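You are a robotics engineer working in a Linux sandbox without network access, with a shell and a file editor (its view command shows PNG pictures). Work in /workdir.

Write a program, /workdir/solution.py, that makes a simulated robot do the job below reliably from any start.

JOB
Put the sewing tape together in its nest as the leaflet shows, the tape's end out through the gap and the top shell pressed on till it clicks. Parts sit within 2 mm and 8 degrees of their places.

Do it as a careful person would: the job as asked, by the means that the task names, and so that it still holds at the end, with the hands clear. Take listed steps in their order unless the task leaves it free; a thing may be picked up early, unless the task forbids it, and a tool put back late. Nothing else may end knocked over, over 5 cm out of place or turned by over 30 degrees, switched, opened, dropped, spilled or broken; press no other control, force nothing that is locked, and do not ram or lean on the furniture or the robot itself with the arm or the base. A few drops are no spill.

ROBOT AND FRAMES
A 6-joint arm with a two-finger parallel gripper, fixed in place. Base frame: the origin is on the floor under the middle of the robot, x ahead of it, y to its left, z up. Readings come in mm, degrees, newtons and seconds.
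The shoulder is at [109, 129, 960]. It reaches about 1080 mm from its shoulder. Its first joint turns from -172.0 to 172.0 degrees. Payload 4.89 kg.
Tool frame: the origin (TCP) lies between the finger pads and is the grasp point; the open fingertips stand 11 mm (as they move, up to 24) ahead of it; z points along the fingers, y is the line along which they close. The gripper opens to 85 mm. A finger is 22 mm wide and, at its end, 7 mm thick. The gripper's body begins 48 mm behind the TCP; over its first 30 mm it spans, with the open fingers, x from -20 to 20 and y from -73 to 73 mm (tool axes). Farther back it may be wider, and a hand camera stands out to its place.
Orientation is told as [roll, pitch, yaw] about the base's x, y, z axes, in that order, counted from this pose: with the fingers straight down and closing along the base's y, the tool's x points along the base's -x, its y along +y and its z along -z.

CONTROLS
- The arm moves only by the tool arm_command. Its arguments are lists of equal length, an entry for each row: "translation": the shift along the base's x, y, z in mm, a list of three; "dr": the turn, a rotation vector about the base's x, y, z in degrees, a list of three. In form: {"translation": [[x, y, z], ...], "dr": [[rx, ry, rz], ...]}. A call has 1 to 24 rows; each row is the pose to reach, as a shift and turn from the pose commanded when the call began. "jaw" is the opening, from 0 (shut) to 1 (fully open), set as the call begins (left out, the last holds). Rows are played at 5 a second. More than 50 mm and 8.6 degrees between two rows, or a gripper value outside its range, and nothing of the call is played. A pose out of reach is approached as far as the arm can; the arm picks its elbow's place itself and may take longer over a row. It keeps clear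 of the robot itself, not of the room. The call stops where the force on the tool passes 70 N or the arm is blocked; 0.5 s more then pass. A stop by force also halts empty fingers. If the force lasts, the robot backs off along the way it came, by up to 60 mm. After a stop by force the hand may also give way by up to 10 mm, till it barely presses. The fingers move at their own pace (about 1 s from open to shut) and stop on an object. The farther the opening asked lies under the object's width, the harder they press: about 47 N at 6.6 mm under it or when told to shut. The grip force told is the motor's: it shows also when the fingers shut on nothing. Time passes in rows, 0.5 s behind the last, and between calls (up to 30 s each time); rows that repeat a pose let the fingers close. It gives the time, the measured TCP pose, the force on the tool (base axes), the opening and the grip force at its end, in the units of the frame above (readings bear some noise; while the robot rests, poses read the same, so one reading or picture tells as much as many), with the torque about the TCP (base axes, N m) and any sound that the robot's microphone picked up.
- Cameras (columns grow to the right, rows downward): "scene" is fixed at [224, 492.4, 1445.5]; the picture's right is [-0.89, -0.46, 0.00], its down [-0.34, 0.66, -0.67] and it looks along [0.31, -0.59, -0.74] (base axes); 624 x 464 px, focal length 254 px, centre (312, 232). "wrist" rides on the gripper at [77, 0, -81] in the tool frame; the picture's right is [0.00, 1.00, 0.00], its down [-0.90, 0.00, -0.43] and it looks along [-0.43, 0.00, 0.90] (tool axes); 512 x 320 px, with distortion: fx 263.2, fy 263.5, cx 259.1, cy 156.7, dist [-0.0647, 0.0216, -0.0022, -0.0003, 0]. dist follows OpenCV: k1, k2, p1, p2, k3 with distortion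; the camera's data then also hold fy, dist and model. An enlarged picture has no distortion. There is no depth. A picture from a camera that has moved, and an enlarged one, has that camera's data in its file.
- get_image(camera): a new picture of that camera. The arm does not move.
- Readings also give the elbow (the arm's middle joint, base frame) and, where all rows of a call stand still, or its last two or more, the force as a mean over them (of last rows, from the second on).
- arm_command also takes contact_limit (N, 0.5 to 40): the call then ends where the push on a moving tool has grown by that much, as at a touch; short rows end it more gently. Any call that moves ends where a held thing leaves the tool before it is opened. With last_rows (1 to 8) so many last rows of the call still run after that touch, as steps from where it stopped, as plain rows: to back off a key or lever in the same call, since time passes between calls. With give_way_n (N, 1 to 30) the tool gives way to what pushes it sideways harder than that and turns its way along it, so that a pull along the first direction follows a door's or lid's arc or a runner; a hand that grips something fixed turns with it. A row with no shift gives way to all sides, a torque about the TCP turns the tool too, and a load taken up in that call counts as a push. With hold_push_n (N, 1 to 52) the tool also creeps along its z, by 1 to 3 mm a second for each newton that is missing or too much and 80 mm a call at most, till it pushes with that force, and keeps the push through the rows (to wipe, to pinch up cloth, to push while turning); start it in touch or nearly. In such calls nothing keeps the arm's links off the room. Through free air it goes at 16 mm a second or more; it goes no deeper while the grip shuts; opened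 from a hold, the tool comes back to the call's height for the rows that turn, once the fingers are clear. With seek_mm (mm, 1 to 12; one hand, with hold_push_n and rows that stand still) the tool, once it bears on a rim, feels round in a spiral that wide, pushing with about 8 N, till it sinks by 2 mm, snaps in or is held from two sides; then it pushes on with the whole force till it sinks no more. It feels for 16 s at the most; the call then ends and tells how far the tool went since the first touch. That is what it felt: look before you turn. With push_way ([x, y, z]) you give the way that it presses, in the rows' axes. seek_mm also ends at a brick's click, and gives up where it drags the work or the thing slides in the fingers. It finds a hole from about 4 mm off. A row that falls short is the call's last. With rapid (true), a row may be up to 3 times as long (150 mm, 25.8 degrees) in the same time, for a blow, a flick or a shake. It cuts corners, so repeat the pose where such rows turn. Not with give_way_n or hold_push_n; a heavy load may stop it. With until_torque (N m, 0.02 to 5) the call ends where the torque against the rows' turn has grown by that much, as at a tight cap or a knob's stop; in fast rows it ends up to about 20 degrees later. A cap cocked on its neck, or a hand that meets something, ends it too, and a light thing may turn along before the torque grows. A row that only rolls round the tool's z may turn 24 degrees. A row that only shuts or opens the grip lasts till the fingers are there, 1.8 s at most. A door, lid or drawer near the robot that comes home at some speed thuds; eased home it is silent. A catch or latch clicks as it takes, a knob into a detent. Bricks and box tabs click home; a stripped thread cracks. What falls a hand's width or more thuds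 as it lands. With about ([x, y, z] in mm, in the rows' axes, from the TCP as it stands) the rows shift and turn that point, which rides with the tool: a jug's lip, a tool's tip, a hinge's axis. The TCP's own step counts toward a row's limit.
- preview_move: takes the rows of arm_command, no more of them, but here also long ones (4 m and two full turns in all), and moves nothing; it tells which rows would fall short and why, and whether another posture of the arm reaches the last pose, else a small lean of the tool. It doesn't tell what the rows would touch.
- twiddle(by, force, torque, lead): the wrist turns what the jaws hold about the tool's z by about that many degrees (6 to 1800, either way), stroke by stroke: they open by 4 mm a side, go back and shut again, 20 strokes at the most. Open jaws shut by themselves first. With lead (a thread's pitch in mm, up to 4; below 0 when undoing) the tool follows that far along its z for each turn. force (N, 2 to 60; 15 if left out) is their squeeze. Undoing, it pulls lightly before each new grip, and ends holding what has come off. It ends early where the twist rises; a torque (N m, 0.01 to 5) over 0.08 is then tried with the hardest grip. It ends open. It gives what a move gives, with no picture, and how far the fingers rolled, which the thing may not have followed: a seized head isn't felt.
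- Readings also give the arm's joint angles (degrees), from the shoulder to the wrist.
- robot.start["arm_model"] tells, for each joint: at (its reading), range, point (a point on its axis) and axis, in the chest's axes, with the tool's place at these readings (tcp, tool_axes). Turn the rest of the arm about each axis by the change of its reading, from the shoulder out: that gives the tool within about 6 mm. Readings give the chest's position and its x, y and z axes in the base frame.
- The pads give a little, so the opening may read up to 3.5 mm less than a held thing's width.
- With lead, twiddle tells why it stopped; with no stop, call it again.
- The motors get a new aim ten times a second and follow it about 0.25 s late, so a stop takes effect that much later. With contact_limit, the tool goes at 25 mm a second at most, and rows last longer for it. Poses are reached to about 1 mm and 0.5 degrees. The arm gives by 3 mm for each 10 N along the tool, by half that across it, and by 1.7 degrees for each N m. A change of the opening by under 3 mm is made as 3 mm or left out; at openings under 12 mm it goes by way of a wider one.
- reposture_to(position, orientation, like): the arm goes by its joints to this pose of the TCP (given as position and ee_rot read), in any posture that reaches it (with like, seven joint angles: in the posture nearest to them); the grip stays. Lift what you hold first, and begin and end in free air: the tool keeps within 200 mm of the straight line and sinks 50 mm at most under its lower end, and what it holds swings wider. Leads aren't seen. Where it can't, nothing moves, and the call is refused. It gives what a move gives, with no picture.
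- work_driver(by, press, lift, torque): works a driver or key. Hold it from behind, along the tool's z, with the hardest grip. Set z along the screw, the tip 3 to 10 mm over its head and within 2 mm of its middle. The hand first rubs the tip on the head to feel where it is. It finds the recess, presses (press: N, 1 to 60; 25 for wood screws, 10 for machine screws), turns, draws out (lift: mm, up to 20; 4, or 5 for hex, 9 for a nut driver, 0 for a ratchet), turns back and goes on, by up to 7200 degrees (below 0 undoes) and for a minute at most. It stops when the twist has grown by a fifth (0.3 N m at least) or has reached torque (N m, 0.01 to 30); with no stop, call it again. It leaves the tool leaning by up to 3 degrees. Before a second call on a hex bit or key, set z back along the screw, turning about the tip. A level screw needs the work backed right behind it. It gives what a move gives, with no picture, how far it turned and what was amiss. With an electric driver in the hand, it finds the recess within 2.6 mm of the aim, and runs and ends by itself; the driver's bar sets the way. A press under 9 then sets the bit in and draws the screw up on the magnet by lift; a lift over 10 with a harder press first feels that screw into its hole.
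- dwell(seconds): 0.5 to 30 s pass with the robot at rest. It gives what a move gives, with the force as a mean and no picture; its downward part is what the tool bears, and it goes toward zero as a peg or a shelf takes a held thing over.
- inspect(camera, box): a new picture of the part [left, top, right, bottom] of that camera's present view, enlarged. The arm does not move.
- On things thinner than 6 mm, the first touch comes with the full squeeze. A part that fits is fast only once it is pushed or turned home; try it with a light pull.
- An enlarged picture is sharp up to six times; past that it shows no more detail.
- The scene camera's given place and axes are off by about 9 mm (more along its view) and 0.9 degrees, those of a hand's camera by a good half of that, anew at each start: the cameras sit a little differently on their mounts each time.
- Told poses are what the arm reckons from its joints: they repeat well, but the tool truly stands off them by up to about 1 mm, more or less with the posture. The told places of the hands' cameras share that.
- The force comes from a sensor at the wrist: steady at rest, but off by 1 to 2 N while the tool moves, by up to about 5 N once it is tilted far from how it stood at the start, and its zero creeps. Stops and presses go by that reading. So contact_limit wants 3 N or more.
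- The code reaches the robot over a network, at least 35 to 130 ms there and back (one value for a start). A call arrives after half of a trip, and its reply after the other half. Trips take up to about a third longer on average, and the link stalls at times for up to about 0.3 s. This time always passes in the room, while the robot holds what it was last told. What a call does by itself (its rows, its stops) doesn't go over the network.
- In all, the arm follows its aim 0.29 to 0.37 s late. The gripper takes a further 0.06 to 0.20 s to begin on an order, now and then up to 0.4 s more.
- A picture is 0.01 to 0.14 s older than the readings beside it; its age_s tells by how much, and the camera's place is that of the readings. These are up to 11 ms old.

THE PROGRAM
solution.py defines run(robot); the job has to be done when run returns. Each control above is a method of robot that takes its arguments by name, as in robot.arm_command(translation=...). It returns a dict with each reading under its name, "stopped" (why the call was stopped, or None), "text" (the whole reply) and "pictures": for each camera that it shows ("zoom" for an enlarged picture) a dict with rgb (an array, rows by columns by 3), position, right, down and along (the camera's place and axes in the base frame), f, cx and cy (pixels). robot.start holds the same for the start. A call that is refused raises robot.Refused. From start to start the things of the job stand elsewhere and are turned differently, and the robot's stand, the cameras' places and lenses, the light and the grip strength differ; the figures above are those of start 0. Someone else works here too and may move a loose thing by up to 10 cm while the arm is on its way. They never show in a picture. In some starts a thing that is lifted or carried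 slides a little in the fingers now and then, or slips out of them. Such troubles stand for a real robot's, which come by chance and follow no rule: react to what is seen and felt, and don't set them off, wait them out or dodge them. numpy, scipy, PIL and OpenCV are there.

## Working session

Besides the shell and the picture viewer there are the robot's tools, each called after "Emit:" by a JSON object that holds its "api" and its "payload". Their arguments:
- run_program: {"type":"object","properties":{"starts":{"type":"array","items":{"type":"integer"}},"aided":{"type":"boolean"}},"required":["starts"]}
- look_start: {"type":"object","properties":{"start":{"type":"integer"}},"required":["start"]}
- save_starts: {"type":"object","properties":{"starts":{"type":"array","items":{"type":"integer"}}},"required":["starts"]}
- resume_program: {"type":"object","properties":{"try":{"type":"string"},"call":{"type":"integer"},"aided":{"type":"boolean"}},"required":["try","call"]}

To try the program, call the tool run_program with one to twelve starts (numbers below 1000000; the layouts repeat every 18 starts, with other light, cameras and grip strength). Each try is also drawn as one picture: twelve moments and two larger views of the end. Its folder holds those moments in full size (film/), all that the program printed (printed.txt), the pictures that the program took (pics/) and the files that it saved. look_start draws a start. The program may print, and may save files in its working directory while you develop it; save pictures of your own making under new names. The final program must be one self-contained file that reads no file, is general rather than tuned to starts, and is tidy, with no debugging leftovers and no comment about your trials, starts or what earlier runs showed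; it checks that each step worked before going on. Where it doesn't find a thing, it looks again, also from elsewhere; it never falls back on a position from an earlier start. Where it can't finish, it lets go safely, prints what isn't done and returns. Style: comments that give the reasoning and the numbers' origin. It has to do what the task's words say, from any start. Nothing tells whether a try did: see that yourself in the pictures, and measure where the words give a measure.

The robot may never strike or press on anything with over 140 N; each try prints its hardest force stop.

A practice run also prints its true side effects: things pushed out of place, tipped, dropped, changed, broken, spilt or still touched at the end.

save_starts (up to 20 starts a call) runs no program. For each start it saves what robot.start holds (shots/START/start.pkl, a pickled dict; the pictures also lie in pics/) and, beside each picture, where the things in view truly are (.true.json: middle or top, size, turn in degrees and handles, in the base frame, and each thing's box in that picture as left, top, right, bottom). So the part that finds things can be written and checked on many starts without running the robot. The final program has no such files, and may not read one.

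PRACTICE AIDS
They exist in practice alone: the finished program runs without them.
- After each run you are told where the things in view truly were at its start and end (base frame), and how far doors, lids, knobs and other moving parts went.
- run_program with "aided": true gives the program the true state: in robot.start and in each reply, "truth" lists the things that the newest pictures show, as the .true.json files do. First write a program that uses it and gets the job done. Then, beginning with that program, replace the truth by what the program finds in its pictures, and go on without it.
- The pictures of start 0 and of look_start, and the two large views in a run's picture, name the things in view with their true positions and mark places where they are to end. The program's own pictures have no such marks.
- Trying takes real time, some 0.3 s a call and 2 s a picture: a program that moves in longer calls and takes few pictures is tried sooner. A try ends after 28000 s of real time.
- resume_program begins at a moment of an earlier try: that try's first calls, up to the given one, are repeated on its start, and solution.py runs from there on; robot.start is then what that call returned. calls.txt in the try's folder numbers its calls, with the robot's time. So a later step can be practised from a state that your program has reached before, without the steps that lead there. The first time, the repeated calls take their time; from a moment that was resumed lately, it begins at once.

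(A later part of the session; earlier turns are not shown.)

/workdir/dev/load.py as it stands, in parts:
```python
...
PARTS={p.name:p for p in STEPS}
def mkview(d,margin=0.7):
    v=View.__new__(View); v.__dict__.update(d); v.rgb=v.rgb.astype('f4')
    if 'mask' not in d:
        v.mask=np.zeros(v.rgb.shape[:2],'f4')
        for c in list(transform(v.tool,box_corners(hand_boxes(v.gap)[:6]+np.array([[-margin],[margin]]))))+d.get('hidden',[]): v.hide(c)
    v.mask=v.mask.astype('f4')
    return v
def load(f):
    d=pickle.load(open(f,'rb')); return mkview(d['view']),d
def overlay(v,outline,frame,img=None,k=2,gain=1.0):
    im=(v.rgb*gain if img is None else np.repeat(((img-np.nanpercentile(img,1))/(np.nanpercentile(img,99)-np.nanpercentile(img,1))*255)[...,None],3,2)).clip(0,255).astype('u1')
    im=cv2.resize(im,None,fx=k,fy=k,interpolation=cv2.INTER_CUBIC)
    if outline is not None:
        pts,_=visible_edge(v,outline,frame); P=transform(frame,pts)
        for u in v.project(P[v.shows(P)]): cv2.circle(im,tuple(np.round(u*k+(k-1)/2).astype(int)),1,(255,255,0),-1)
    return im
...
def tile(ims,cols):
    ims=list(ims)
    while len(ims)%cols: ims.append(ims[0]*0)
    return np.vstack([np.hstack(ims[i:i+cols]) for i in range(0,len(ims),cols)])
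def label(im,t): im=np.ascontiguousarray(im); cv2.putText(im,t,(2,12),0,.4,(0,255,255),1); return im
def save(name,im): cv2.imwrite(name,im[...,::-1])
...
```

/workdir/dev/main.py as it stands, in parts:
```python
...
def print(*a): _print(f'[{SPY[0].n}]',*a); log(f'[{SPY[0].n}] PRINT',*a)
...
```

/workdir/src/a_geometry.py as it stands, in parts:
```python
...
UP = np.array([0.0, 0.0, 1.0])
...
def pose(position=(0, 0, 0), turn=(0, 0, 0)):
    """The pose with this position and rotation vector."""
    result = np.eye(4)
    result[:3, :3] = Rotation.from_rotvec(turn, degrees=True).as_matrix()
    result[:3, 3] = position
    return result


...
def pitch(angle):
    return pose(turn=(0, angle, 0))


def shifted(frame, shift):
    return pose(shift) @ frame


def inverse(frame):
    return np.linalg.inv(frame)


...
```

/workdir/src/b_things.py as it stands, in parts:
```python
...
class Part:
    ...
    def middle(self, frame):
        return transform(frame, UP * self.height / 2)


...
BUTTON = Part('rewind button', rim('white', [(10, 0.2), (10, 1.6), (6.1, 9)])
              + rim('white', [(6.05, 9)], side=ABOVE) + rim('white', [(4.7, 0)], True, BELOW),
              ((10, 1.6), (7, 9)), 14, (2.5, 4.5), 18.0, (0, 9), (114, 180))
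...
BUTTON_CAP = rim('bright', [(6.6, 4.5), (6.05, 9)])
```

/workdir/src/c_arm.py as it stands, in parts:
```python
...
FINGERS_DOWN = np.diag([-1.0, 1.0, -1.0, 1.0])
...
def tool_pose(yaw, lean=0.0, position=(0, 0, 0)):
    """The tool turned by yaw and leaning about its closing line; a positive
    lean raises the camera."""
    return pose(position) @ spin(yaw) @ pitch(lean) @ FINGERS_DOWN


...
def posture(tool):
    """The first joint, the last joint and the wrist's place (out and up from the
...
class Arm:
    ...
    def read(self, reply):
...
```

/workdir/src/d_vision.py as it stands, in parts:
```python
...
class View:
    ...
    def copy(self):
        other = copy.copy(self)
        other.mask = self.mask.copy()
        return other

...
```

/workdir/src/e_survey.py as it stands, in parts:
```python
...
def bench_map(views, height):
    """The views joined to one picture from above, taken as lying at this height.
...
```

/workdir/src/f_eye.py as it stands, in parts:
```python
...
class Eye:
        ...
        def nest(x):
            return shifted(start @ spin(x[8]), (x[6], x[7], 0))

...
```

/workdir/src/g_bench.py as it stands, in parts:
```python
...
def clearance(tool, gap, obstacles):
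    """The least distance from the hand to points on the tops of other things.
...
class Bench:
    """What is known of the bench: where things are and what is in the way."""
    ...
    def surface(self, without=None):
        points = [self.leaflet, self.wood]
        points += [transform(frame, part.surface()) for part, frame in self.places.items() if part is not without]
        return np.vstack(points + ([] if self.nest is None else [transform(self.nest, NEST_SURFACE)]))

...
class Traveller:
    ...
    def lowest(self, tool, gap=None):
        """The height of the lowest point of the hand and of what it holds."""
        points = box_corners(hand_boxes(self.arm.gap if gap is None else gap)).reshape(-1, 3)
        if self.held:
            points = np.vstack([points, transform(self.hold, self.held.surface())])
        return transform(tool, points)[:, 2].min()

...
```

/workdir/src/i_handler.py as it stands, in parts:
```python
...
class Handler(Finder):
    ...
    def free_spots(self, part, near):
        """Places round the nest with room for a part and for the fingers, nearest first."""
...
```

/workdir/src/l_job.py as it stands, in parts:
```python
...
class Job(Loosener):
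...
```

```bash
cd /workdir && cat src/k_wedge.py src/l_job.py; cat dev/hook.py dev/main.py dev/sum.py dev/cut.py /tmp/w/show.py
```

```text
# ---------------------------------------------------------------- a button that sticks in the top shell

WEDGED_HEIGHT = 11.5    # of such a button's foot; about level with the nest's plate
FREE = TOP.radius + BUTTON.radius


class Loosener(Fitter):
    """The button may be found jammed in the top shell's rim, its flange through the wall.
    The shell is then backed against the nest's plate and the button worked out onto it."""

    def see_wedge(self):
        """Find the top shell; tells whether the button sticks in it, and notes where."""
        bench = self.bench
        self.find(TOP)
        level = pose(np.r_[bench.places[TOP][:2, 3], bench.height + WEDGED_HEIGHT])
        view = self.eye.zoom(level[:3, 3], 2 * (FREE + 12))
        shifts = level_shifts(FREE + 3, 0.8)
        # The shell's white print must not pass for the cap, so places that are mostly red are left out.
        redness = sample(view.channel('red', 2 * view.scale(level[:3, 3])),
                         view.project(BUTTON.middle(level) + shifts))
        shifts = shifts[(np.hypot(*shifts.T[:2]) < FREE + 3) & ~(redness > 0.15)]
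        frame, score = search([view], BUTTON_CAP, [level], shifts, 0.8)
        if score < FAINT:
            return False
        frame, _ = fit([view], BUTTON_CAP, frame, (1, 1, 0.3, 3, 3, 0))
        bench.places[BUTTON] = pose(frame[:3, 3])
        return apart(frame, level) < FREE - 0.3

    def is_backed(self, shell, out):
        """Whether an edge of the plate stands square before the shell in the direction out."""
        ahead = transform(inverse(self.bench.nest), shell[:3, 3] + direction(out) * (TOP.radius + 11))
        askew = abs(wrap(4 * (out - heading(self.bench.nest[:3, 0])))) / 4
        return askew < 25 and (np.abs(ahead[:2]) < PLATE_SIZE / 2).all()

    def back_shell(self, out):
        """Stand the shell at the plate's freest edge, with the button toward the plate."""
        bench = self.bench
        first = self.find(TOP)
        others = np.vstack([bench.leaflet, bench.wood] + [
            transform(bench.places[part], part.surface()) for part in bench.loose() if part not in (TOP, BUTTON)])
        turn, options = wrap(heading(bench.places[TOP][:3, 0]) - out), []
        for angle, half in zip((0, 90, 180, 270), np.tile(PLATE_SIZE / 2, 2)):
            edge = bench.nest @ spin(angle + 180) @ pose((-half, 0, -PLATE_HEIGHT))
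            room = min(np.hypot(*(others - point).T[:2]).min() for point in transform(edge, [(-28, 0, 0), (-4, 0, 0)]))
            if abs(posture(edge @ FINGERS_DOWN)[1]) < 135:
                options.append((-min(room, 55), angle, edge @ pose((-TOP.radius - 1, 0, 0)) @ spin(turn)))
        goal = min(options)[2]
        self.pick(TOP, first, self.plan_grasp, [goal])
        del bench.places[BUTTON]
        self.put_down([goal])

    def push_button(self, shell, out, radius):
        """Push a deeply set button outward with the fingertips' edge. Their other edge
        holds the shell down, or it would tip over the plate's edge."""
        arm, way = self.arm, direction(out)
        arm.grip(4.5)
        start = shell[:3, 3] + way * (radius - BUTTON.width / 2 - PAD - 1.5)
        start[2] = self.bench.height + TOP.height + fingertip(4.5) + 12
        self.travel(tool_pose(out, -4, start))
        unloaded = arm.force
        self.lower(16)

        def push(force):
            for _ in range(30):
                felt = arm.force - unloaded
                missing = force + felt @ way
                if abs(missing) < 2.5 or (arm.tool[:3, 3] - start) @ way > FREE - radius:
                    return
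                excess = felt[2] - 5 - 0.35 * abs(felt @ way)
                self.check(arm.nudge(way * np.clip(missing / 4, -3, 2) + UP * np.clip(excess / 4, -2, 2)))

        # The force stays under the arm's own stop; small twists make the button creep.
        push(60)
        for twist in (6, -12, 6):
            self.check(arm.move(arm.aim @ spin(twist), 1.0))
            push(60)
        push(5)
        self.check(arm.shift(UP * 25 - way * 2))

    def rock_button(self, button, out):
        """Grip the cap and rock and twist it, so that the shell's weight works it out."""
        arm, way, tip = self.arm, direction(out), fingertip(BUTTON.width)
        arm.grip(BUTTON.width + 8)
        grasp = tool_pose(out, 0, np.r_[button[:2, 3], self.bench.height + TOP.height + 0.3 + tip])
        self.travel(shifted(grasp, UP * 12))
        self.lower(12)
        arm.grip(0)
        arm.feel(way * 12, 4)
        rock = 12 * direction(out - 90)
        for turn, shift in ((rock, 2 * way + UP), (20 * UP, 0), (-40 * UP, 0), (20 * UP, 0), (-rock, -2 * way - UP)):
            goal = turned_about(arm.aim, transform(arm.aim, UP * (tip - 1)), turn)
            if arm.play(path(arm.aim, shifted(goal, np.zeros(3) + shift), 2.0, 2.0)):
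                break
        arm.grip(BUTTON.width + 8)
        self.check(arm.shift(UP * 15))

    def loosen(self):
        """One round of work on a button that was just seen wedged."""
        shell, button = self.bench.places[TOP], self.bench.places[BUTTON]
        out, radius = heading(button[:3, 3] - shell[:3, 3]), apart(shell, button)
        if not self.is_backed(shell, out):
            self.back_shell(out)
        elif radius < TOP.radius - 0.5:
            self.push_button(shell, out, radius)
        else:
            self.rock_button(button, out)


# ---------------------------------------------------------------- the job

NEST_ROOM = 42.0    # the tape's end and the fingers reach this far from the nest's axis
SNAP = 1.0          # the top shell sinks by this much as it clicks


class Job(Loosener):
    def persist(self, step, tries, what):
        """Repeat a step till it tells that it is done. Each try begins with an empty
        hand and a new look, whatever went wrong in the last."""
        for _ in range(tries):
            try:
                if self.held:
                    self.set_aside()
                if step():
                    return
            except Trouble as trouble:
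                print(f'{trouble}; trying again')
        raise GiveUp(f'{what} did not work')

    def take_stock(self):
        """Find all parts, so that the hand can keep clear of them. One that is missing
        now is looked for again when its turn comes."""
        for part in (TOP,) + STEPS[:-1]:
            try:
                if part is TOP:
                    self.see_wedge()
                elif part not in self.bench.places:
                    self.find(part)
            except GiveUp as trouble:
                print(trouble)

    def free_button(self):
        if self.see_wedge():
            self.loosen()
            return False
        return True

    def gap_to(self, part, frame):
        """The level distance from a loose part to the middle of a frame."""
        return np.hypot(*(transform(self.bench.places[part], part.surface()) - frame[:3, 3]).T[:2]).min()

    def advance(self):
        """Take the next part a step further; tells whether the tape is finished."""
        bench = self.bench
        part = STEPS[len(bench.seated)]
        for other in bench.loose():
            if other is not part and self.gap_to(other, bench.nest) < NEST_ROOM:
                self.move_aside(other, self.find(other))
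        first = self.find(part)
        if not self.looks_seated(part):
            if slant(bench.places[part]) > UPRIGHT or self.plan_grasp(part, self.seats(part)) is None:
                self.move_aside(part, first)
                return False
            self.pick(part, first, self.plan_grasp, self.seats(part))
            self.insert(part)
            # The next round looks at the part in its seat. The spring hardly shows there.
            if part is not SPRING:
                return False
        proud = self.feel_seated(part)
        if not -0.9 - SNAP * (part is TOP) < proud < 0.9:
            print(f'the {part.name} stands {proud:.1f} mm off its seat; fitting it anew')
            self.move_aside(part, self.find(part))
            if proud < 0:       # something is missing under it
                del bench.seated[-1:]
        elif part is not TOP or self.close():
            bench.places[part][2, 3] = self.seats(part)[0][2, 3]
            bench.seated.append(part)
        return len(bench.seated) == len(STEPS)

    def close(self):
        """Press the top shell on; tells whether it is then seen and felt to be home."""
        self.clicked = self.press() or self.clicked
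        self.find(TOP)
        return self.looks_seated(TOP) and self.feel_seated(TOP) < (0.0 if self.clicked else -0.6 * SNAP)

    def assemble(self):
        self.clicked = False
        self.explore()
        self.take_stock()
        if {TOP, BUTTON} <= set(self.bench.places) and apart(self.bench.places[TOP], self.bench.places[BUTTON]) < FREE:
            self.persist(self.free_button, 24, 'freeing the button from the top shell')
        self.persist(self.advance, 60, 'fitting the parts')

    def withdraw(self):
        """Put down what is held, and lift the hand clear."""
        try:
            if self.held:
                self.set_aside()
        except (Trouble, GiveUp) as trouble:
            print(trouble)
        if self.held:
            self.lower(self.lowest(self.arm.tool) - self.bench.height + 3, step=2.0)
            self.let_go(SLACK)
        self.arm.shift(UP * max(0.0, self.bench.height + 160 - self.lowest(self.arm.aim)))


def run(robot):
    job = Job(robot)
    try:
        job.assemble()
        print('The sewing tape is put together and its top shell has clicked.')
    except (GiveUp, Trouble, robot.Refused) as reason:
        left = ', '.join(part.name for part in STEPS if part not in job.bench.seated)
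        print(f'Stopped: {reason}. Not fitted: {left}.')
    job.withdraw()


# ======== development hook ========
import pickle, time, traceback
np.set_printoptions(precision=2, suppress=True, linewidth=200)
TN={'lower shell':'lower tape shell','spring drum':'spring drum','spool':'tape spool','brake ring':'brake ring','button spring':'button spring','rewind button':'rewind button','top shell':'top tape shell'}
SPY=[None]
def log(*a): open('log.txt','a').write(' '.join(str(round(x,2) if isinstance(x,float) else x) for x in a)+'\n')
class Spy:
    def __init__(s,r):
        s.r=r; s.start=r.start; s.Refused=r.Refused; s.T={}; s.n=0; s.cnt=0; s.upd(r.start); SPY[0]=s
    def upd(s,o):
        for t in o.get('truth',[]): s.T[t['name']]=t
    def __getattr__(s,k):
        f=getattr(s.r,k)
        def g(**kw):
            o=f(**kw); s.upd(o); s.n+=1
            if 'position' in o and k!='dwell' and k!='inspect':
                extra={a:(round(b,3) if isinstance(b,float) else b) for a,b in kw.items() if a not in('translation','dr')}
                log(f"      {s.n} t={o['time']} rows={len(kw.get('dr',[]))} {extra or ''} -> {o['position']} {o['ee_rot']} F={o['ft_force']} gap={o['finger_gap']} g={o['finger_force']} {(o['stopped'] or '')[:50]} {o.get('heard','')}")
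            return o
        return g
def vdict(view):
    d=dict(view.__dict__); d['rgb']=d['rgb'].astype('u1'); d['mask']=d['mask'].astype('f2'); return d
def fs(F): return '%s yaw %.1f slant %.1f'%(F[:3,3],heading(F[:3,0]),slant(F))
def note(tag,views,part,frame,share):
    s=SPY[0]; s.cnt+=1; t=s.T.get(TN.get(part.name)) if part else None
    log(f'[{s.n}] #{s.cnt} {tag} {part.name if part else ""}',fs(frame),'match %.2f'%share,('| true',t['centre'],t.get('foot_top_z'),t['yaw'],t['tilt']) if t else '')
    pickle.dump(dict(view=vdict(views[-1]),views=[vdict(v) for v in views[:-1]],tag=tag,part=part and part.name,frame=frame,share=share,truth=t),open(f'n{s.cnt:03d}.pkl','wb'))
def _byo(outline):
    return next((p for p in STEPS if p.outline is outline),None)
_fit=fit
def fit(views,outline,frame,*a,**k):
    F,sh=_fit(views,outline,frame,*a,**k)
    import sys; who=sys._getframe(1).f_code.co_name
    if who!='recognise': note(who,views,_byo(outline),F,sh)
    return F,sh
_rec=recognise
def recognise(views,outline,frames,*a,**k):
    F,sh=_rec(views,outline,frames,*a,**k); note('rec%d'%len(frames),views,_byo(outline),F,sh); return F,sh
def trace(cls,*names):
    for name in names:
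        if not hasattr(cls,name): continue
        def mk(f,name):
            def g(self,*a,**k):
                log(f'[{SPY[0].n}] > {name}',*[x.name for x in a if isinstance(x,Part)])
                try: r=f(self,*a,**k)
                except Trouble as e: log(f'[{SPY[0].n}] ! {name}: {e}'); raise
                if isinstance(r,(float,bool)): log(f'[{SPY[0].n}] < {name}',r)
                return r
            return g
        setattr(cls,name,mk(getattr(cls,name),name))
def save_state(job):
    s=SPY[0]; b=dict(job.bench.__dict__); b['seated']=[p.name for p in b['seated']]; b['places']={p.name:f for p,f in b['places'].items()}
    j={k:v for k,v in job.__dict__.items() if k not in('arm','eye','bench','held','overview')}
    pickle.dump(dict(bench=b,eye={k:v for k,v in job.eye.__dict__.items() if k not in('robot','arm')},job=j,held=job.held and job.held.name,aim=job.arm.aim,T=s.T,n=s.n,cnt=s.cnt),open(f'state_{s.n}.pkl','wb')); log('   state',s.n)
def load_state(robot,f,cls):
    import os
    d=pickle.load(open(f,'rb')); P={p.name:p for p in STEPS}; robot=Spy(robot)
    job=cls.__new__(cls); job.arm=Arm(robot); job.eye=Eye.__new__(Eye); job.eye.__dict__.update(d['eye'],robot=robot,arm=job.arm)
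    job.bench=Bench(); job.bench.__dict__.update(d['bench']); job.bench.seated=[P[n] for n in d['bench']['seated']]; job.bench.places={P[n]:f for n,f in d['bench']['places'].items()}
    job.__dict__.update(d['job']); job.held=P.get(d['held']); job.arm.aim=d['aim']; robot.T=d['T']; robot.n=d['n']; robot.cnt=d['cnt']; job.overview=[]
    sv=os.path.dirname(f)+'/sv.pkl'
    if os.path.exists(sv):
        for x in pickle.load(open(sv,'rb'))['views']:
            v=View.__new__(View); v.__dict__.update(x); v.rgb=v.rgb.astype('f4'); v.mask=v.mask.astype('f4'); job.overview.append(v)
    return job
def save_survey(job): pickle.dump(dict(views=[vdict(v) for v in job.overview],T=SPY[0].T,nest=job.bench.nest,height=job.bench.height,wood=job.bench.wood,leaflet=job.bench.leaflet),open('sv.pkl','wb'))
_run=run
trace(Job,'feel_height','calibrate','survey','find','pick','insert','sink','set_aside','put_down','move_aside','see_wedge','back_shell','push_button','rock_button','reach_down','feel_seated','press','close','see_hold','see_stack','confirm','roll_upright')
_adv=Job.advance
def advance(self):
    save_state(self); return _adv(self)
Job.advance=advance
_fb=Job.free_button
def free_button(self):
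    save_state(self); return _fb(self)
Job.free_button=free_button
_ts=Job.take_stock
def take_stock(self):
    save_survey(self); save_state(self); return _ts(self)
Job.take_stock=take_stock
_print=print
def print(*a): _print(f'[{SPY[0].n}]',*a); log(f'[{SPY[0].n}] PRINT',*a)
def run(robot):
    _run(Spy(robot))
    print('cpu %.0f'%time.process_time())
#!/usr/bin/env python3
# compact summary of run logs
import sys,re,glob
for r in sys.argv[1:]:
  for d in sorted(glob.glob(f'/workdir/runs/{r}*')):
    L=open(d+'/log.txt').read().split('\n'); out=[]; part=''; sinks=0
    for l in L:
        m=re.match(r'\[(\d+)\] (.*)',l)
        if not m: continue
        t=m.group(2)
        if t.startswith('> insert'): out.append(f'\n  {m.group(1)} {t[9:][-6:]}:'); sinks=0
        elif ' see_hold ' in t and t[0]=='#': out.append('hold'+re.search(r'match (\S+)',t).group(1))
        elif ' see_stack ' in t and t[0]=='#': out.append('st'+re.search(r'match (\S+)',t).group(1))
        elif ' confirm ' in t and t[0]=='#':
            c=re.search(r'match (\S+)',t).group(1)
            if out and out[-1].startswith('cf'): out[-1]='cf'+c
            else: out.append('cf'+c)
        elif t.startswith('< sink'): out.append('in' if 'True' in t else 'x')
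        elif t.startswith('< feel_seated'): out.append('proud'+t.split()[-1])
        elif t.startswith('< reach_down'): out.append('dz'+t.split()[-1])
        elif t.startswith('< press'): out.append('click' if 'True' in t else 'NOCLICK')
        elif t.startswith('> survey'): out.append('SURVEY')
        elif re.match(r'> (set_aside|back_shell|push_button|rock_button)',t): out.append(f'<{m.group(1)} '+t[2:]+'>')
        elif t.startswith('PRINT') and 'cpu' not in t: out.append(f'[{m.group(1)} {t[6:].replace("; trying again","")[:60]}]')
    print(d.split('/')[-1],' '.join(out))
#!/usr/bin/env python3
# cut.py run first last [filter-out regex]: log lines between two call numbers
import sys,re
r,a,b=sys.argv[1],int(sys.argv[2]),int(sys.argv[3]); n=0
for l in open(f'/workdir/runs/{r}/log.txt'):
    m=re.match(r'\s*\[?(\d+)[\] ]',l)
    if m: n=int(m.group(1))
    if a<=n<=b and not re.search(r'feel_height|looks_seated|state'+('|'+sys.argv[4] if len(sys.argv)>4 else ''),l):
        l=re.sub(r"\(.\| true., ",'T',l.strip()); l=re.sub(r't=\S+ ','',l); l=l.replace("{'contact_limit': ",'{cl ').replace('stopped in row','stop').replace('the force on the tool changed b','touch')
        print(l[:175])
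exec(open('/workdir/dev/load.py').read())
# show.py run:n run:n ...   (append ! to omit the overlay)
ims=[]
for a in sys.argv[1:]:
    r,n=a.split(':'); draw=not n.endswith('!'); n=int(n.rstrip('!'))
    v,d=load(glob.glob(f'/workdir/runs/*{r}/n{n:03d}.pkl')[-1] if not r[0].isdigit() else f'/workdir/runs/{r}/n{n:03d}.pkl'); p=PARTS.get(d['part'],TOP)
    v.rgb=v.rgb*np.where(np.isnan(v.mask),.6,1)[...,None]*min(2.2,230/np.percentile(v.rgb,99.5))
    ims.append(label(crop(v,p,d["frame"],int(__import__("os").environ.get("N",300)),draw=draw and d['part'] is not None,h=max(p.span/2,15)),f"{a[-8:]} {d['tag']} {d['share']:.2f}"))
save('/workdir/pics/v1.png',tile(ims,min(len(ims),int(__import__("os").environ.get("C",4)))))
```

```bash
cd /workdir && cat dev/load.py; ls runs/043_start3 | grep -v '^n[0-9]' ; tail -30 runs/043_start3/log.txt | cut -c1-220
```

```text
import pickle,glob,sys,numpy as np,cv2
src=''.join(open(f).read() for f in sorted(glob.glob('/workdir/src/[a-z]_*.py')))
exec(compile(src,'src','exec'),globals())
np.set_printoptions(precision=2,suppress=True,linewidth=200)
PARTS={p.name:p for p in STEPS}
def mkview(d,margin=0.7):
    v=View.__new__(View); v.__dict__.update(d); v.rgb=v.rgb.astype('f4')
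    if 'mask' not in d:
        v.mask=np.zeros(v.rgb.shape[:2],'f4')
        for c in list(transform(v.tool,box_corners(hand_boxes(v.gap)[:6]+np.array([[-margin],[margin]]))))+d.get('hidden',[]): v.hide(c)
    v.mask=v.mask.astype('f4')
    return v
def load(f):
    d=pickle.load(open(f,'rb')); return mkview(d['view']),d
def overlay(v,outline,frame,img=None,k=2,gain=1.0):
    im=(v.rgb*gain if img is None else np.repeat(((img-np.nanpercentile(img,1))/(np.nanpercentile(img,99)-np.nanpercentile(img,1))*255)[...,None],3,2)).clip(0,255).astype('u1')
    im=cv2.resize(im,None,fx=k,fy=k,interpolation=cv2.INTER_CUBIC)
    if outline is not None:
        pts,_=visible_edge(v,outline,frame); P=transform(frame,pts)
        for u in v.project(P[v.shows(P)]): cv2.circle(im,tuple(np.round(u*k+(k-1)/2).astype(int)),1,(255,255,0),-1)
    return im
def crop(v,part,F,n=200,h=None,draw=True):
    h=(h or part.span/2)*v.scale(F[:3,3]); k=n/(2*h); u=v.project(part.middle(F))
    im=overlay(v,part.outline if draw else None,F,k=k)
    return cv2.getRectSubPix(im,(n,n),tuple(map(float,u*k)))
def tile(ims,cols):
    ims=list(ims)
    while len(ims)%cols: ims.append(ims[0]*0)
    return np.vstack([np.hstack(ims[i:i+cols]) for i in range(0,len(ims),cols)])
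def label(im,t): im=np.ascontiguousarray(im); cv2.putText(im,t,(2,12),0,.4,(0,255,255),1); return im
def save(name,im): cv2.imwrite(name,im[...,::-1])
def survey(s):
    d=pickle.load(open(glob.glob(f'/workdir/runs/03[12]_start{s}/sv.pkl')[0],'rb')); return [mkview(x,7) for x in d['views']],d['T']
import json
TN={'lower shell':'lower tape shell','spring drum':'spring drum','spool':'tape spool','brake ring':'brake ring','button spring':'button spring','rewind button':'rewind button','top shell':'top tape shell'}
def truth(s):
    s%=18; T={}
    for f in glob.glob(f'/workdir/runs/00[56]_start{s}/truth.pkl'):
        d=pickle.load(open(f,'rb'))
        for k in d:
            t=d[k] if isinstance(d,dict) else k; T.setdefault(t['name'],t)
    for f in glob.glob(f'/workdir/shots/{s}/pics/*.true.json'):
        for t in json.load(open(f))['things']: T[t['name']]=t
    T.update(survey(s+18)[1]); return T
def survey2(f):
    d=pickle.load(open(f,'rb')); vs=[mkview(x) for x in d['views']]
    for v in vs: v.hide(d['leaflet'])
    return vs,d
calls.txt
film
film.png
log.txt
pics
printed.txt
solution.py
state_110.pkl
state_117.pkl
state_139.pkl
state_146.pkl
state_167.pkl
state_174.pkl
state_194.pkl
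state_201.pkl
state_226.pkl
state_62.pkl
state_89.pkl
sv.pkl
[229] #64 rec1 rewind button [674.99 344.5  734.35] yaw 0.0 slant 0.3 match 0.45 ('| true', [675.0, 345.0, 735.0], [730.0, 739.0], 53.0, 180)
[229] #65 rec1 rewind button [674.91 344.64 737.14] yaw 179.9 slant 0.0 match 0.37 ('| true', [675.0, 345.0, 735.0], [730.0, 739.0], 53.0, 180)
[229] #66 rec73 rewind button [674.86 344.75 738.71] yaw -179.7 slant 170.2 match 0.96 ('| true', [675.0, 345.0, 735.0], [730.0, 739.0], 53.0, 180)
      230 t=400.0 rows=9 {'jaw': 1.0} -> [718.5, 376.2, 793.1] [-0.1, 11.6, 30.1] F=[-0.5, -0.2, -0.4] gap=85.1 g=0.1  
      231 t=401.7 rows=5  -> [664.8, 343.9, 783.9] [0.0, 0.2, 30.1] F=[-0.2, -0.4, 0.0] gap=85.1 g=0.0  
[233] #67 rec1 rewind button [674.89 344.52 736.67] yaw -0.0 slant 1.1 match 0.23 ('| true', [675.0, 345.0, 735.0], [730.0, 739.0], 53.0, 180)
[233] #68 rec1 rewind button [674.89 344.63 737.57] yaw 179.6 slant 175.5 match 0.76 ('| true', [675.0, 345.0, 735.0], [730.0, 739.0], 53.0, 180)
[233] > move_aside rewind button
[233] > pick rewind button
      234 t=406.2 rows=7 {'jaw': 0.306} -> [664.9, 344.0, 783.8] [0.0, 0.2, 30.1] F=[-0.1, 0.0, -0.2] gap=26.2 g=0.0  
      235 t=410.9 rows=17  -> [673.2, 350.2, 784.5] [-0.1, 0.1, -75.0] F=[-0.9, 0.2, 0.4] gap=26.2 g=0.0  
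[235] > confirm rewind button
[237] #69 confirm rewind button [674.85 344.7  738.55] yaw 179.7 slant 178.1 match 0.72 ('| true', [675.0, 345.0, 735.0], [730.0, 739.0], 53.0, 180)
[237] #70 confirm rewind button [674.54 345.19 739.36] yaw 179.7 slant 178.5 match 0.77 ('| true', [675.0, 345.0, 735.0], [730.0, 739.0], 53.0, 180)
      238 t=415.2 rows=8  -> [668.6, 355.6, 769.4] [0.1, -19.9, -60.0] F=[-1.0, 0.5, 0.7] gap=26.2 g=0.0  
[238] > reach_down rewind button
      239 t=418.3 rows=11 {'contact_limit': 3.5} -> [668.7, 355.4, 755.7] [0.0, -19.9, -60.0] F=[-0.8, 0.5, 1.7] gap=26.2 g=0.1 stopped in row 11: the force on the tool changed b 
      240 t=419.5 rows=2  -> [668.6, 355.6, 756.9] [0.1, -19.9, -60.0] F=[-1.3, 0.4, 1.0] gap=26.2 g=0.0  
[240] < reach_down 0.04
      241 t=421.4 rows=4 {'jaw': 0.188} -> [668.6, 355.6, 757.0] [0.1, -19.9, -60.0] F=[-1.1, 0.3, 0.8] gap=20.1 g=20.8  
      242 t=423.4 rows=6 {'contact_limit': 15} -> [668.6, 355.4, 771.2] [0.1, -19.9, -60.0] F=[-1.4, 0.7, -0.1] gap=20.1 g=20.5  
[242] > set_aside
[242] PRINT Stopped: there is no room to put the rewind button down. Not fitted: rewind button, top shell.
[242] > set_aside
[242] PRINT there is no room to put the rewind button down
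      243 t=427.8 rows=9 {'contact_limit': 3.5} -> [668.7, 355.4, 756.9] [0.1, -19.9, -60.0] F=[-1.2, 0.4, 1.1] gap=20.1 g=20.9 stopped in row 9: the force on the tool changed by 
      244 t=429.6 rows=4 {'jaw': 0.307} -> [668.7, 355.4, 756.9] [0.1, -19.9, -60.0] F=[-1.2, 0.3, 0.5] gap=25.8 g=0.1  
      245 t=431.5 rows=6  -> [668.7, 355.3, 778.0] [0.1, -19.9, -60.0] F=[-1.2, 0.5, -0.7] gap=25.8 g=0.0  
      246 t=433.5 rows=6  -> [668.8, 355.5, 915.6] [-0.1, -20.1, -59.9] F=[-1.1, 0.2, 0.2] gap=25.8 g=0.0  
[246] PRINT cpu 57
```

```bash
cd /workdir && cat > /tmp/w/aside.py <<'EOF'
exec(open('/workdir/dev/load.py').read())
d=pickle.load(open('/workdir/runs/043_start3/state_226.pkl','rb'))
b=Bench(); b.__dict__.update(d['bench']); b.seated=[PARTS[n] for n in d['bench']['seated']]; b.places={PARTS[n]:f for n,f in d['bench']['places'].items()}
print({p.name:f[:3,3] for p,f in b.places.items()}, b.nest[:3,3], b.height)
class A: pass
j=Job.__new__(Job); j.bench=b; j.arm=A(); 
t=pose((668.6,355.6,757.0)); t[:3,:3]=Rotation.from_euler('xyz',[0.1,-19.9,-60],degrees=True).as_matrix(); t=t@FINGERS_DOWN
fr=pose((674.7,345,739))@pitch(180); j.held=BUTTON; j.hold=inverse(t)@fr; del b.places[BUTTON]
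j.arm.tool=j.arm.aim=shifted(t,UP*15); j.arm.gap=20.1
obstacles=b.surface(); lean=60
for spot in j.free_spots(BUTTON,fr):
    out=[]
    for yaw in range(-180,180,15):
        tool=tool_pose(yaw,lean); tool=shifted(tool,spot[:3,3]-BUTTON.middle(tool@j.hold)); tool=shifted(tool,UP*(b.height-j.lowest(tool)))
        r=clearance(tool,26,obstacles); _,last,(o,u)=posture(tool)
        out.append((yaw,int(r),int(np.hypot(o,u)),int(last),int(960+u-tool[2,3])))
    print(spot[:2,3],[o for o in out if o[2]<810 and abs(o[3])<166])
EOF
python3 /tmp/w/aside.py | cut -c1-520
```

```text
{'top shell': array([648.98, 148.18, 729.1 ]), 'rewind button': array([674.56, 344.59, 738.15]), 'lower shell': array([660.61, 270.39, 741.43]), 'spring drum': array([660.86, 270.03, 743.43]), 'spool': array([660.77, 270.44, 743.43]), 'brake ring': array([660.8 , 269.65, 754.13]), 'button spring': array([660.63, 269.83, 757.43])} [659.82 269.9  741.43] 729.4281988784633
[685.7  366.49] [(-180, 3, 497, -164, 37), (-135, 1, 460, 159, 39), (-120, 0, 474, 143, 51), (-105, 0, 495, 119, 77), (-90, 0, 533, 90, 120), (-75, 1, 596, 63, 159), (-60, 0, 669, 43, 183), (-45, 3, 736, 30, 195), (-30, 0, 792, 21, 201), (90, 0, 782, -35, 191), (105, 0, 721, -51, 174), (120, 0, 655, -74, 143), (135, 0, 601, -104, 99), (150, 0, 564, -131, 64), (165, 2, 530, -150, 45)]
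[659.82 369.9 ] [(-180, 4, 480, -163, 37), (-135, 0, 439, 160, 39), (-120, 1, 452, 143, 51), (-105, 0, 472, 120, 76), (-90, 0, 508, 91, 119), (-75, 0, 571, 63, 159), (-60, 1, 644, 44, 182), (-45, 0, 711, 31, 195), (-30, 3, 768, 21, 201), (90, 0, 767, -34, 192), (105, 0, 707, -49, 176), (120, 0, 641, -72, 147), (135, 0, 585, -101, 104), (150, 0, 548, -128, 66), (165, 2, 514, -149, 46)]
[633.94 366.49] [(-180, 4, 460, -163, 38), (-135, 3, 416, 160, 39), (-120, 0, 427, 143, 51), (-105, 1, 446, 120, 77), (-90, 0, 482, 90, 120), (-75, 0, 545, 63, 159), (-60, 0, 618, 44, 183), (-45, 1, 685, 31, 195), (-30, 0, 742, 21, 201), (-15, 3, 787, 14, 204), (75, 0, 793, -23, 200), (90, 0, 747, -33, 192), (105, 0, 688, -48, 178), (120, 0, 622, -69, 150), (135, 0, 565, -98, 107), (150, 0, 527, -126, 68), (165, 6, 494, -147, 47)]
[692.17 390.64] [(-180, 1, 516, -163, 37), (-135, 0, 477, 161, 38), (-120, 0, 490, 145, 49), (-105, 0, 511, 123, 72), (-90, 0, 546, 94, 113), (-75, 2, 607, 66, 155), (-60, 2, 679, 46, 180), (-45, 2, 747, 32, 194), (-30, 3, 805, 22, 201), (90, 0, 805, -34, 192), (105, 0, 745, -50, 176), (120, 0, 678, -72, 146), (135, 0, 623, -101, 103), (150, 0, 585, -129, 66), (165, 0, 550, -149, 46)]
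[722.32 378.16] [(-180, 5, 531, -165, 37), (-135, 0, 498, 160, 39), (-120, 0, 512, 144, 50), (-105, 0, 535, 121, 75), (-90, 2, 572, 92, 117), (-75, 2, 635, 64, 157), (-60, 2, 707, 44, 182), (-45, 2, 774, 31, 194), (105, 0, 755, -52, 173), (120, 0, 689, -76, 141), (135, 0, 636, -106, 96), (150, 0, 599, -132, 62), (165, 0, 564, -151, 44)]
[659.82 394.9 ] [(-180, 0, 496, -162, 38), (-135, 4, 452, 162, 38), (-120, 2, 463, 146, 48), (-105, 0, 483, 124, 71), (-90, 0, 516, 95, 112), (-75, 0, 576, 67, 153), (-60, 2, 648, 46, 180), (-45, 5, 717, 32, 193), (-30, 9, 775, 22, 200), (90, 0, 786, -33, 193), (105, 0, 727, -47, 179), (120, 0, 661, -69, 151), (135, 0, 604, -98, 108), (150, 0, 565, -126, 69), (165, 0, 530, -147, 48)]
[627.47 390.64] [(-180, 0, 471, -161, 38), (-135, 11, 423, 162, 38), (-120, 5, 433, 146, 48), (-105, 2, 451, 124, 72), (-90, 0, 483, 95, 112), (-75, 0, 543, 67, 154), (-60, 0, 616, 46, 180), (-45, 0, 684, 32, 193), (-30, 3, 743, 23, 200), (-15, 8, 790, 15, 204), (75, 0, 806, -22, 201), (90, 0, 761, -32, 194), (105, 0, 704, -46, 180), (120, 0, 638, -66, 155), (135, 0, 579, -94, 113), (150, 0, 539, -123, 72), (165, 0, 506, -145, 49)]
[748.21 358.29] [(-135, 0, 512, 158, 40), (-120, 0, 529, 141, 52), (-105, 2, 552, 118, 79), (-90, 2, 593, 89, 122), (-75, 2, 658, 62, 161), (-60, 2, 730, 43, 184), (-45, 2, 796, 30, 195), (105, 0, 758, -55, 169), (120, 0, 692, -81, 134), (135, 0, 642, -110, 90), (150, 0, 606, -135, 58), (165, 3, 572, -153, 43)]
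[597.32 378.16] [(-180, 11, 443, -160, 39), (-135, 3, 391, 161, 38), (-120, 4, 400, 145, 49), (-105, 5, 417, 122, 74), (-90, 2, 450, 93, 116), (-75, 0, 511, 65, 156), (-60, 0, 583, 45, 181), (-45, 0, 651, 32, 194), (-30, 0, 710, 22, 200), (-15, 5, 757, 15, 204), (0, 5, 792, 8, 206), (60, 0, 805, -14, 204), (75, 0, 775, -22, 201), (90, 0, 732, -31, 194), (105, 0, 676, -45, 182), (120, 0, 611, -65, 157), (135, 0, 551, -93, 116), (150, 0, 510, -122, 74), (165, 0, 477, -144, 50)]
[765.89 375.97] [(-135, 0, 536, 159, 39), (-120, 1, 552, 143, 51), (-105, 2, 576, 121, 76), (-90, 2, 614, 92, 117), (-75, 2, 678, 64, 158), (-60, 2, 750, 44, 182), (105, 0, 783, -55, 170), (120, 0, 717, -80, 135), (135, 0, 667, -110, 91), (150, 0, 631, -135, 59), (165, 0, 596, -153, 43)]
[709.82 356.5 ] [(-135, 0, 477, 158, 40), (-120, 0, 492, 141, 52), (-105, 0, 514, 118, 79), (-90, 0, 554, 88, 122), (-75, 0, 619, 61, 161), (-60, 0, 692, 42, 184), (-45, 0, 758, 30, 195), (90, 0, 792, -37, 189), (105, 0, 730, -53, 172), (120, 0, 664, -78, 138), (135, 0, 612, -107, 94), (150, 0, 576, -133, 61), (165, 3, 541, -152, 44)]
[571.43 358.29] [(-180, 29, 413, -160, 39), (-135, 23, 360, 160, 39), (-120, 10, 367, 143, 51), (-105, 3, 383, 118, 79), (-90, 3, 418, 88, 122), (-75, 2, 482, 62, 161), (-60, 0, 554, 43, 183), (-45, 0, 621, 30, 195), (-30, 0, 679, 21, 201), (-15, 2, 725, 14, 204), (0, 1, 760, 8, 206), (15, 3, 782, 2, 207), (30, 0, 792, -2, 207), (45, 0, 789, -8, 206), (60, 0, 772, -14, 204), (75, 0, 743, -22, 201), (90, 0, 700, -31, 194), (105, 0, 644, -44, 182), (120, 0, 579, -64, 157), (135, 0, 519, -92, 117), (150, 0, 479, -121,
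```

```bash
cd /workdir && cat > /tmp/w/woodmap.py <<'EOF'
exec(open('/workdir/dev/load.py').read())
ims=[]
for r in sys.argv[1:]:
    d=pickle.load(open(f'/workdir/runs/{r}/sv.pkl','rb')); vs=[mkview(x) for x in d['views']]
    pts,col=bench_map(vs,d['height']); im=np.nan_to_num(col*200/np.nanpercentile(col,95)).clip(0,255).astype('u1').copy()
    for P,c in ((d['leaflet'],(0,255,255)),(d['wood'][::3],(255,0,255))):
        for p in P: cv2.circle(im,(int((p[0]-200)/2),int((p[1]+350)/2)),0,c if p[2]<800 or c[0]==0 else (255,0,0),-1)
    ims.append(label(im[::-1][:450,50:500],r))
save('/workdir/pics/v1.png',tile(ims,min(3,len(ims))))
EOF
python3 /tmp/w/woodmap.py 043_start3 043_start9 043_start7
```

```text
(no output)
```

View /workdir/pics/v1.png

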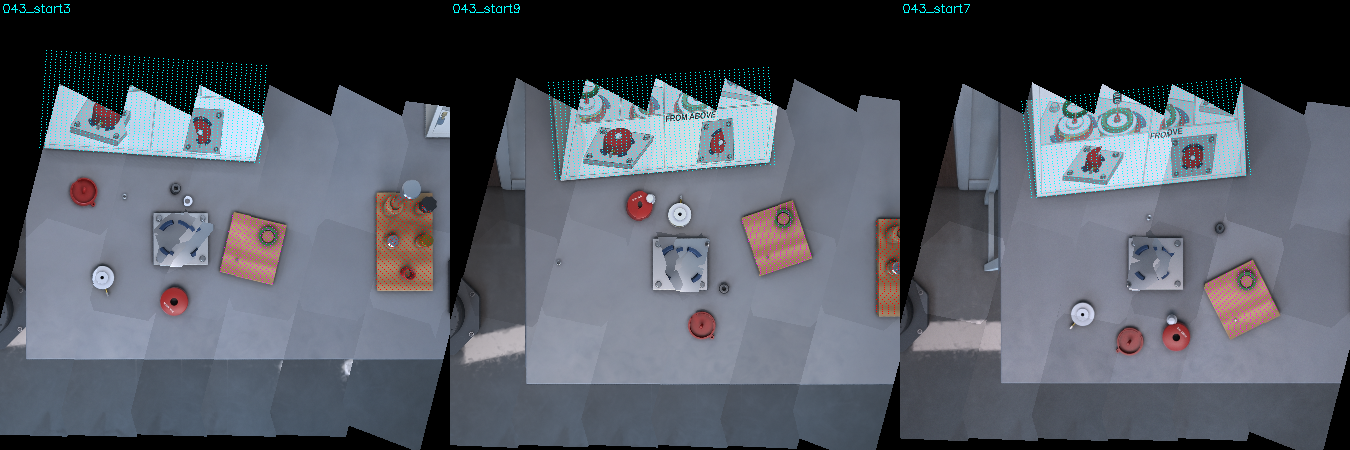

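```bash
cd /workdir && grep -n "rock_button\|push_button\|back_shell\|see_wedge\|PRINT" runs/043_start9/log.txt | cut -c1-200 | head -70
```

```text
31:[63] > see_wedge
36:[68] #7 see_wedge  [700.16 344.43 741.49] yaw -0.0 slant 4.0 match 0.75 
37:[68] < see_wedge True
59:[83] > see_wedge
64:[88] #20 see_wedge  [700.63 344.09 741.46] yaw 0.1 slant 6.3 match 0.76 
65:[88] < see_wedge True
66:[88] > back_shell
90:[104] > see_wedge
95:[109] #27 see_wedge  [703.78 219.79 741.45] yaw 0.0 slant 5.7 match 0.74 
96:[109] < see_wedge True
97:[109] > push_button
124:[135] ! push_button: the arm stopped: stopped in row 2: the held thing left the tool; the commanded pose is now the measured one
125:[135] PRINT the arm stopped: stopped in row 2: the held thing left the tool; the commanded pose is now the measured one; trying again
127:[135] > see_wedge
132:[140] #30 see_wedge  [706.3  218.79 741.48] yaw 0.2 slant 7.4 match 0.81 
133:[140] < see_wedge True
134:[140] > rock_button
148:[152] > see_wedge
153:[157] #33 see_wedge  [705.3  217.8  741.48] yaw -0.0 slant 4.7 match 0.69 
154:[157] < see_wedge True
155:[157] > rock_button
169:[169] > see_wedge
174:[174] #36 see_wedge  [707.36 216.73 741.48] yaw 0.0 slant 6.9 match 0.74 
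175:[174] < see_wedge True
176:[174] > rock_button
190:[186] > see_wedge
195:[191] #39 see_wedge  [710.79 216.12 741.46] yaw 0.0 slant 1.9 match 0.60 
196:[191] < see_wedge True
197:[191] > rock_button
211:[203] > see_wedge
216:[208] #42 see_wedge  [712.46 215.93 741.43] yaw 0.0 slant 1.1 match 0.40 
217:[208] < see_wedge True
218:[208] > rock_button
232:[220] > see_wedge
237:[225] #45 see_wedge  [709.39 212.93 741.42] yaw -0.0 slant 0.5 match 0.19 
238:[225] < see_wedge True
239:[225] > rock_button
253:[237] > see_wedge
258:[242] #48 see_wedge  [709.09 193.39 741.45] yaw 0.0 slant 0.8 match 0.19 
259:[242] < see_wedge False
362:[310] PRINT the lower shell does not go in; trying again
470:[382] PRINT the lower shell does not go in; trying again
544:[431] PRINT the lower shell stands 1.2 mm off its seat; fitting it anew
730:[553] PRINT the spool stands 4.2 mm off its seat; fitting it anew
903:[905] PRINT Stopped: the spool is nowhere to be seen. Not fitted: spool, brake ring, button spring, rewind button, top shell.
905:[906] PRINT cpu 68
```

```bash
cd /workdir && python3 dev/cut.py 043_start9 186 242 'rec1|> find' | cut -c1-170; N=330 C=4 python3 /tmp/w/show.py 043_start9:39! 043_start9:42! 043_start9:45! 043_start9:48!; python3 - <<'EOF'
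exec(open('/workdir/dev/load.py').read())
ims=[]
for n in (39,42,45,48):
    v,d=load(f'/workdir/runs/043_start9/n{n:03d}.pkl'); im=overlay(v,BUTTON_CAP,d['frame'],k=1,gain=min(2.2,230/np.percentile(v.rgb,99.5))); ims.append(label(im,str(n)))
save('/workdir/pics/v1.png',tile(ims,2))
EOF
```

```text
186 rows=2  -> [711.8, 216.0, 785.2] [-0.1, 0.1, -5.2] F=[0.3, -0.7, -0.8] gap=22.4 g=0.0
[186] > see_wedge
187 rows=5  -> [738.6, 212.7, 814.5] [0.1, 11.8, -5.2] F=[-0.2, -1.1, 0.1] gap=22.4 g=0.0
[191] #39 see_wedge  [710.79 216.12 741.46] yaw 0.0 slant 1.9 match 0.60
[191] < see_wedge True
[191] > rock_button
192 rows=4 {'jaw': 0.259} -> [738.6, 212.8, 814.5] [0.1, 11.7, -5.2] F=[-0.3, -1.3, 0.0] gap=22.4 g=0.0
193 rows=5  -> [710.7, 215.8, 782.2] [0.2, 0.1, -4.6] F=[-0.1, -0.6, 0.0] gap=22.4 g=0.1
194 rows=13 {cl 3.5} -> [710.9, 215.8, 770.1] [0.2, 0.1, -4.7] F=[-0.2, -0.4, 0.1] gap=22.4 g=0.1
195 rows=5 {'jaw': 0.0} -> [710.9, 215.7, 770.6] [0.2, 0.2, -4.6] F=[-0.1, -0.8, 1.5] gap=14.0 g=43.5
196 rows=13 {cl 4} -> [712.7, 215.5, 770.2] [0.3, 0.2, -4.6] F=[-1.1, -0.4, 0.4] gap=14.0 g=44.0 stop 6: touchy
197 rows=7  -> [708.3, 215.9, 771.5] [0.0, -11.4, -4.5] F=[-4.3, 0.8, 0.6] gap=14.0 g=43.6
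198 rows=10  -> [708.0, 214.8, 771.2] [0.4, -11.4, 15.4] F=[-8.3, 0.9, 2.0] gap=14.0 g=43.6
199 rows=21  -> [707.4, 216.8, 770.1] [-0.6, -11.5, -24.3] F=[-10.4, -3.8, -0.8] gap=14.0 g=43.9
200 rows=10  -> [710.0, 215.6, 770.6] [0.1, -12.2, -4.6] F=[0.1, -0.2, -1.1] gap=13.6 g=43.9
201 rows=7  -> [713.6, 215.8, 772.2] [-0.1, -0.3, -4.6] F=[0.0, -0.9, 4.8] gap=13.6 g=44.0
202 rows=4 {'jaw': 0.259} -> [713.6, 215.8, 772.3] [-0.1, -0.2, -4.6] F=[-0.3, -0.4, -0.3] gap=22.8 g=0.1
203 rows=2  -> [713.1, 215.9, 785.5] [-0.1, -0.2, -4.6] F=[0.2, -0.3, -0.7] gap=22.8 g=0.1
[203] > see_wedge
204 rows=5  -> [740.6, 211.8, 815.7] [0.1, 11.4, -4.5] F=[-0.5, -0.7, 0.0] gap=22.8 g=0.0
[208] #42 see_wedge  [712.46 215.93 741.43] yaw 0.0 slant 1.1 match 0.40
[208] < see_wedge True
[208] > rock_button
209 rows=4 {'jaw': 0.259} -> [740.5, 211.7, 815.7] [0.1, 11.4, -4.5] F=[-0.5, -0.7, 0.2] gap=22.8 g=0.1
210 rows=5  -> [712.7, 215.7, 782.7] [-0.2, 0.0, -1.7] F=[0.6, -0.6, 0.1] gap=22.8 g=0.0
211 rows=13 {cl 3.5} -> [712.1, 216.0, 770.4] [-0.2, 0.0, -1.7] F=[0.2, -0.3, -0.2] gap=22.8 g=0.0
212 rows=5 {'jaw': 0.0} -> [712.4, 215.9, 770.2] [-0.2, 0.0, -1.7] F=[0.3, -0.5, -0.6] gap=14.0 g=43.7
213 rows=12 {cl 4} -> [724.2, 215.0, 770.3] [-0.2, 0.0, -1.7] F=[-0.5, -0.7, 0.1] gap=14.0 g=44.3
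214 rows=7  -> [721.9, 215.7, 771.3] [0.1, -11.9, -1.7] F=[-0.1, -0.2, -0.6] gap=14.0 g=43.8
215 rows=10  -> [721.5, 214.0, 771.3] [0.0, -11.9, 18.3] F=[0.9, 1.3, 2.2] gap=14.0 g=43.1
216 rows=21  -> [721.3, 217.0, 771.3] [-0.1, -11.8, -21.5] F=[0.2, 0.1, 2.7] gap=14.0 g=43.4
217 rows=11  -> [721.5, 216.0, 771.3] [0.0, -11.9, -1.6] F=[-0.3, -0.4, 1.8] gap=14.0 g=44.2
218 rows=7  -> [724.5, 215.5, 770.2] [-0.1, 0.1, -1.6] F=[-0.4, -0.5, -0.2] gap=14.0 g=44.4
219 rows=4 {'jaw': 0.259} -> [724.5, 215.5, 770.1] [-0.1, 0.1, -1.6] F=[-0.2, -0.4, -0.3] gap=22.4 g=0.0
220 rows=2  -> [724.2, 215.5, 785.3] [-0.1, 0.1, -1.6] F=[0.0, -0.5, -0.6] gap=22.4 g=0.0
[220] > see_wedge
221 rows=5  -> [740.6, 213.3, 816.3] [-0.1, 11.6, -1.6] F=[-0.1, -0.6, -0.1] gap=22.4 g=0.1
[225] #45 see_wedge  [709.39 212.93 741.42] yaw -0.0 slant 0.5 match 0.19
[225] < see_wedge True
[225] > rock_button
226 rows=4 {'jaw': 0.259} -> [740.6, 213.3, 816.3] [-0.1, 11.5, -1.6] F=[-0.1, -0.6, -0.1] gap=22.4 g=0.1
227 rows=5  -> [709.0, 212.8, 782.8] [-0.1, 0.0, -1.1] F=[-0.1, -0.6, -0.3] gap=22.4 g=0.2
228 rows=13 {cl 3.5} -> [709.2, 213.0, 770.0] [-0.1, 0.0, -1.1] F=[0.1, -0.4, -0.2] gap=22.4 g=0.1
229 rows=5 {'jaw': 0.0} -> [709.2, 213.0, 770.0] [-0.1, 0.0, -1.1] F=[-0.1, -0.1, -0.2] gap=0.0 g=35.1
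230 rows=12 {cl 4} -> [721.5, 213.0, 770.4] [-0.1, 0.0, -1.1] F=[-0.4, -0.5, -0.1] gap=0.0 g=35.6
231 rows=7  -> [718.3, 213.2, 770.9] [0.2, -12.0, -1.1] F=[0.1, -0.2, -0.6] gap=0.0 g=35.3
232 rows=11  -> [718.1, 210.8, 771.0] [0.0, -12.0, 18.6] F=[-0.2, 0.3, -0.7] gap=0.0 g=35.5
233 rows=20  -> [718.6, 214.1, 770.5] [-0.1, -12.0, -21.3] F=[0.2, -0.3, -1.0] gap=0.0 g=35.1
234 rows=10  -> [718.3, 212.4, 771.1] [-0.2, -12.1, -1.3] F=[0.1, -0.5, -0.5] gap=0.0 g=35.9
235 rows=7  -> [720.9, 212.7, 770.5] [0.2, -0.1, -1.4] F=[0.1, -0.5, 0.2] gap=0.0 g=35.7
236 rows=5 {'jaw': 0.259} -> [720.9, 212.7, 770.5] [0.2, -0.1, -1.4] F=[-0.1, -0.5, 0.1] gap=22.0 g=0.1
237 rows=2  -> [721.9, 212.4, 784.8] [0.2, -0.1, -1.4] F=[-0.1, -0.5, -0.6] gap=22.0 g=0.0
[237] > see_wedge
238 rows=5  -> [738.6, 210.6, 815.5] [0.2, 11.5, -1.4] F=[0.0, -1.1, 0.0] gap=22.0 g=0.0
[242] #48 see_wedge  [709.09 193.39 741.45] yaw 0.0 slant 0.8 match 0.19
[242] < see_wedge False
```

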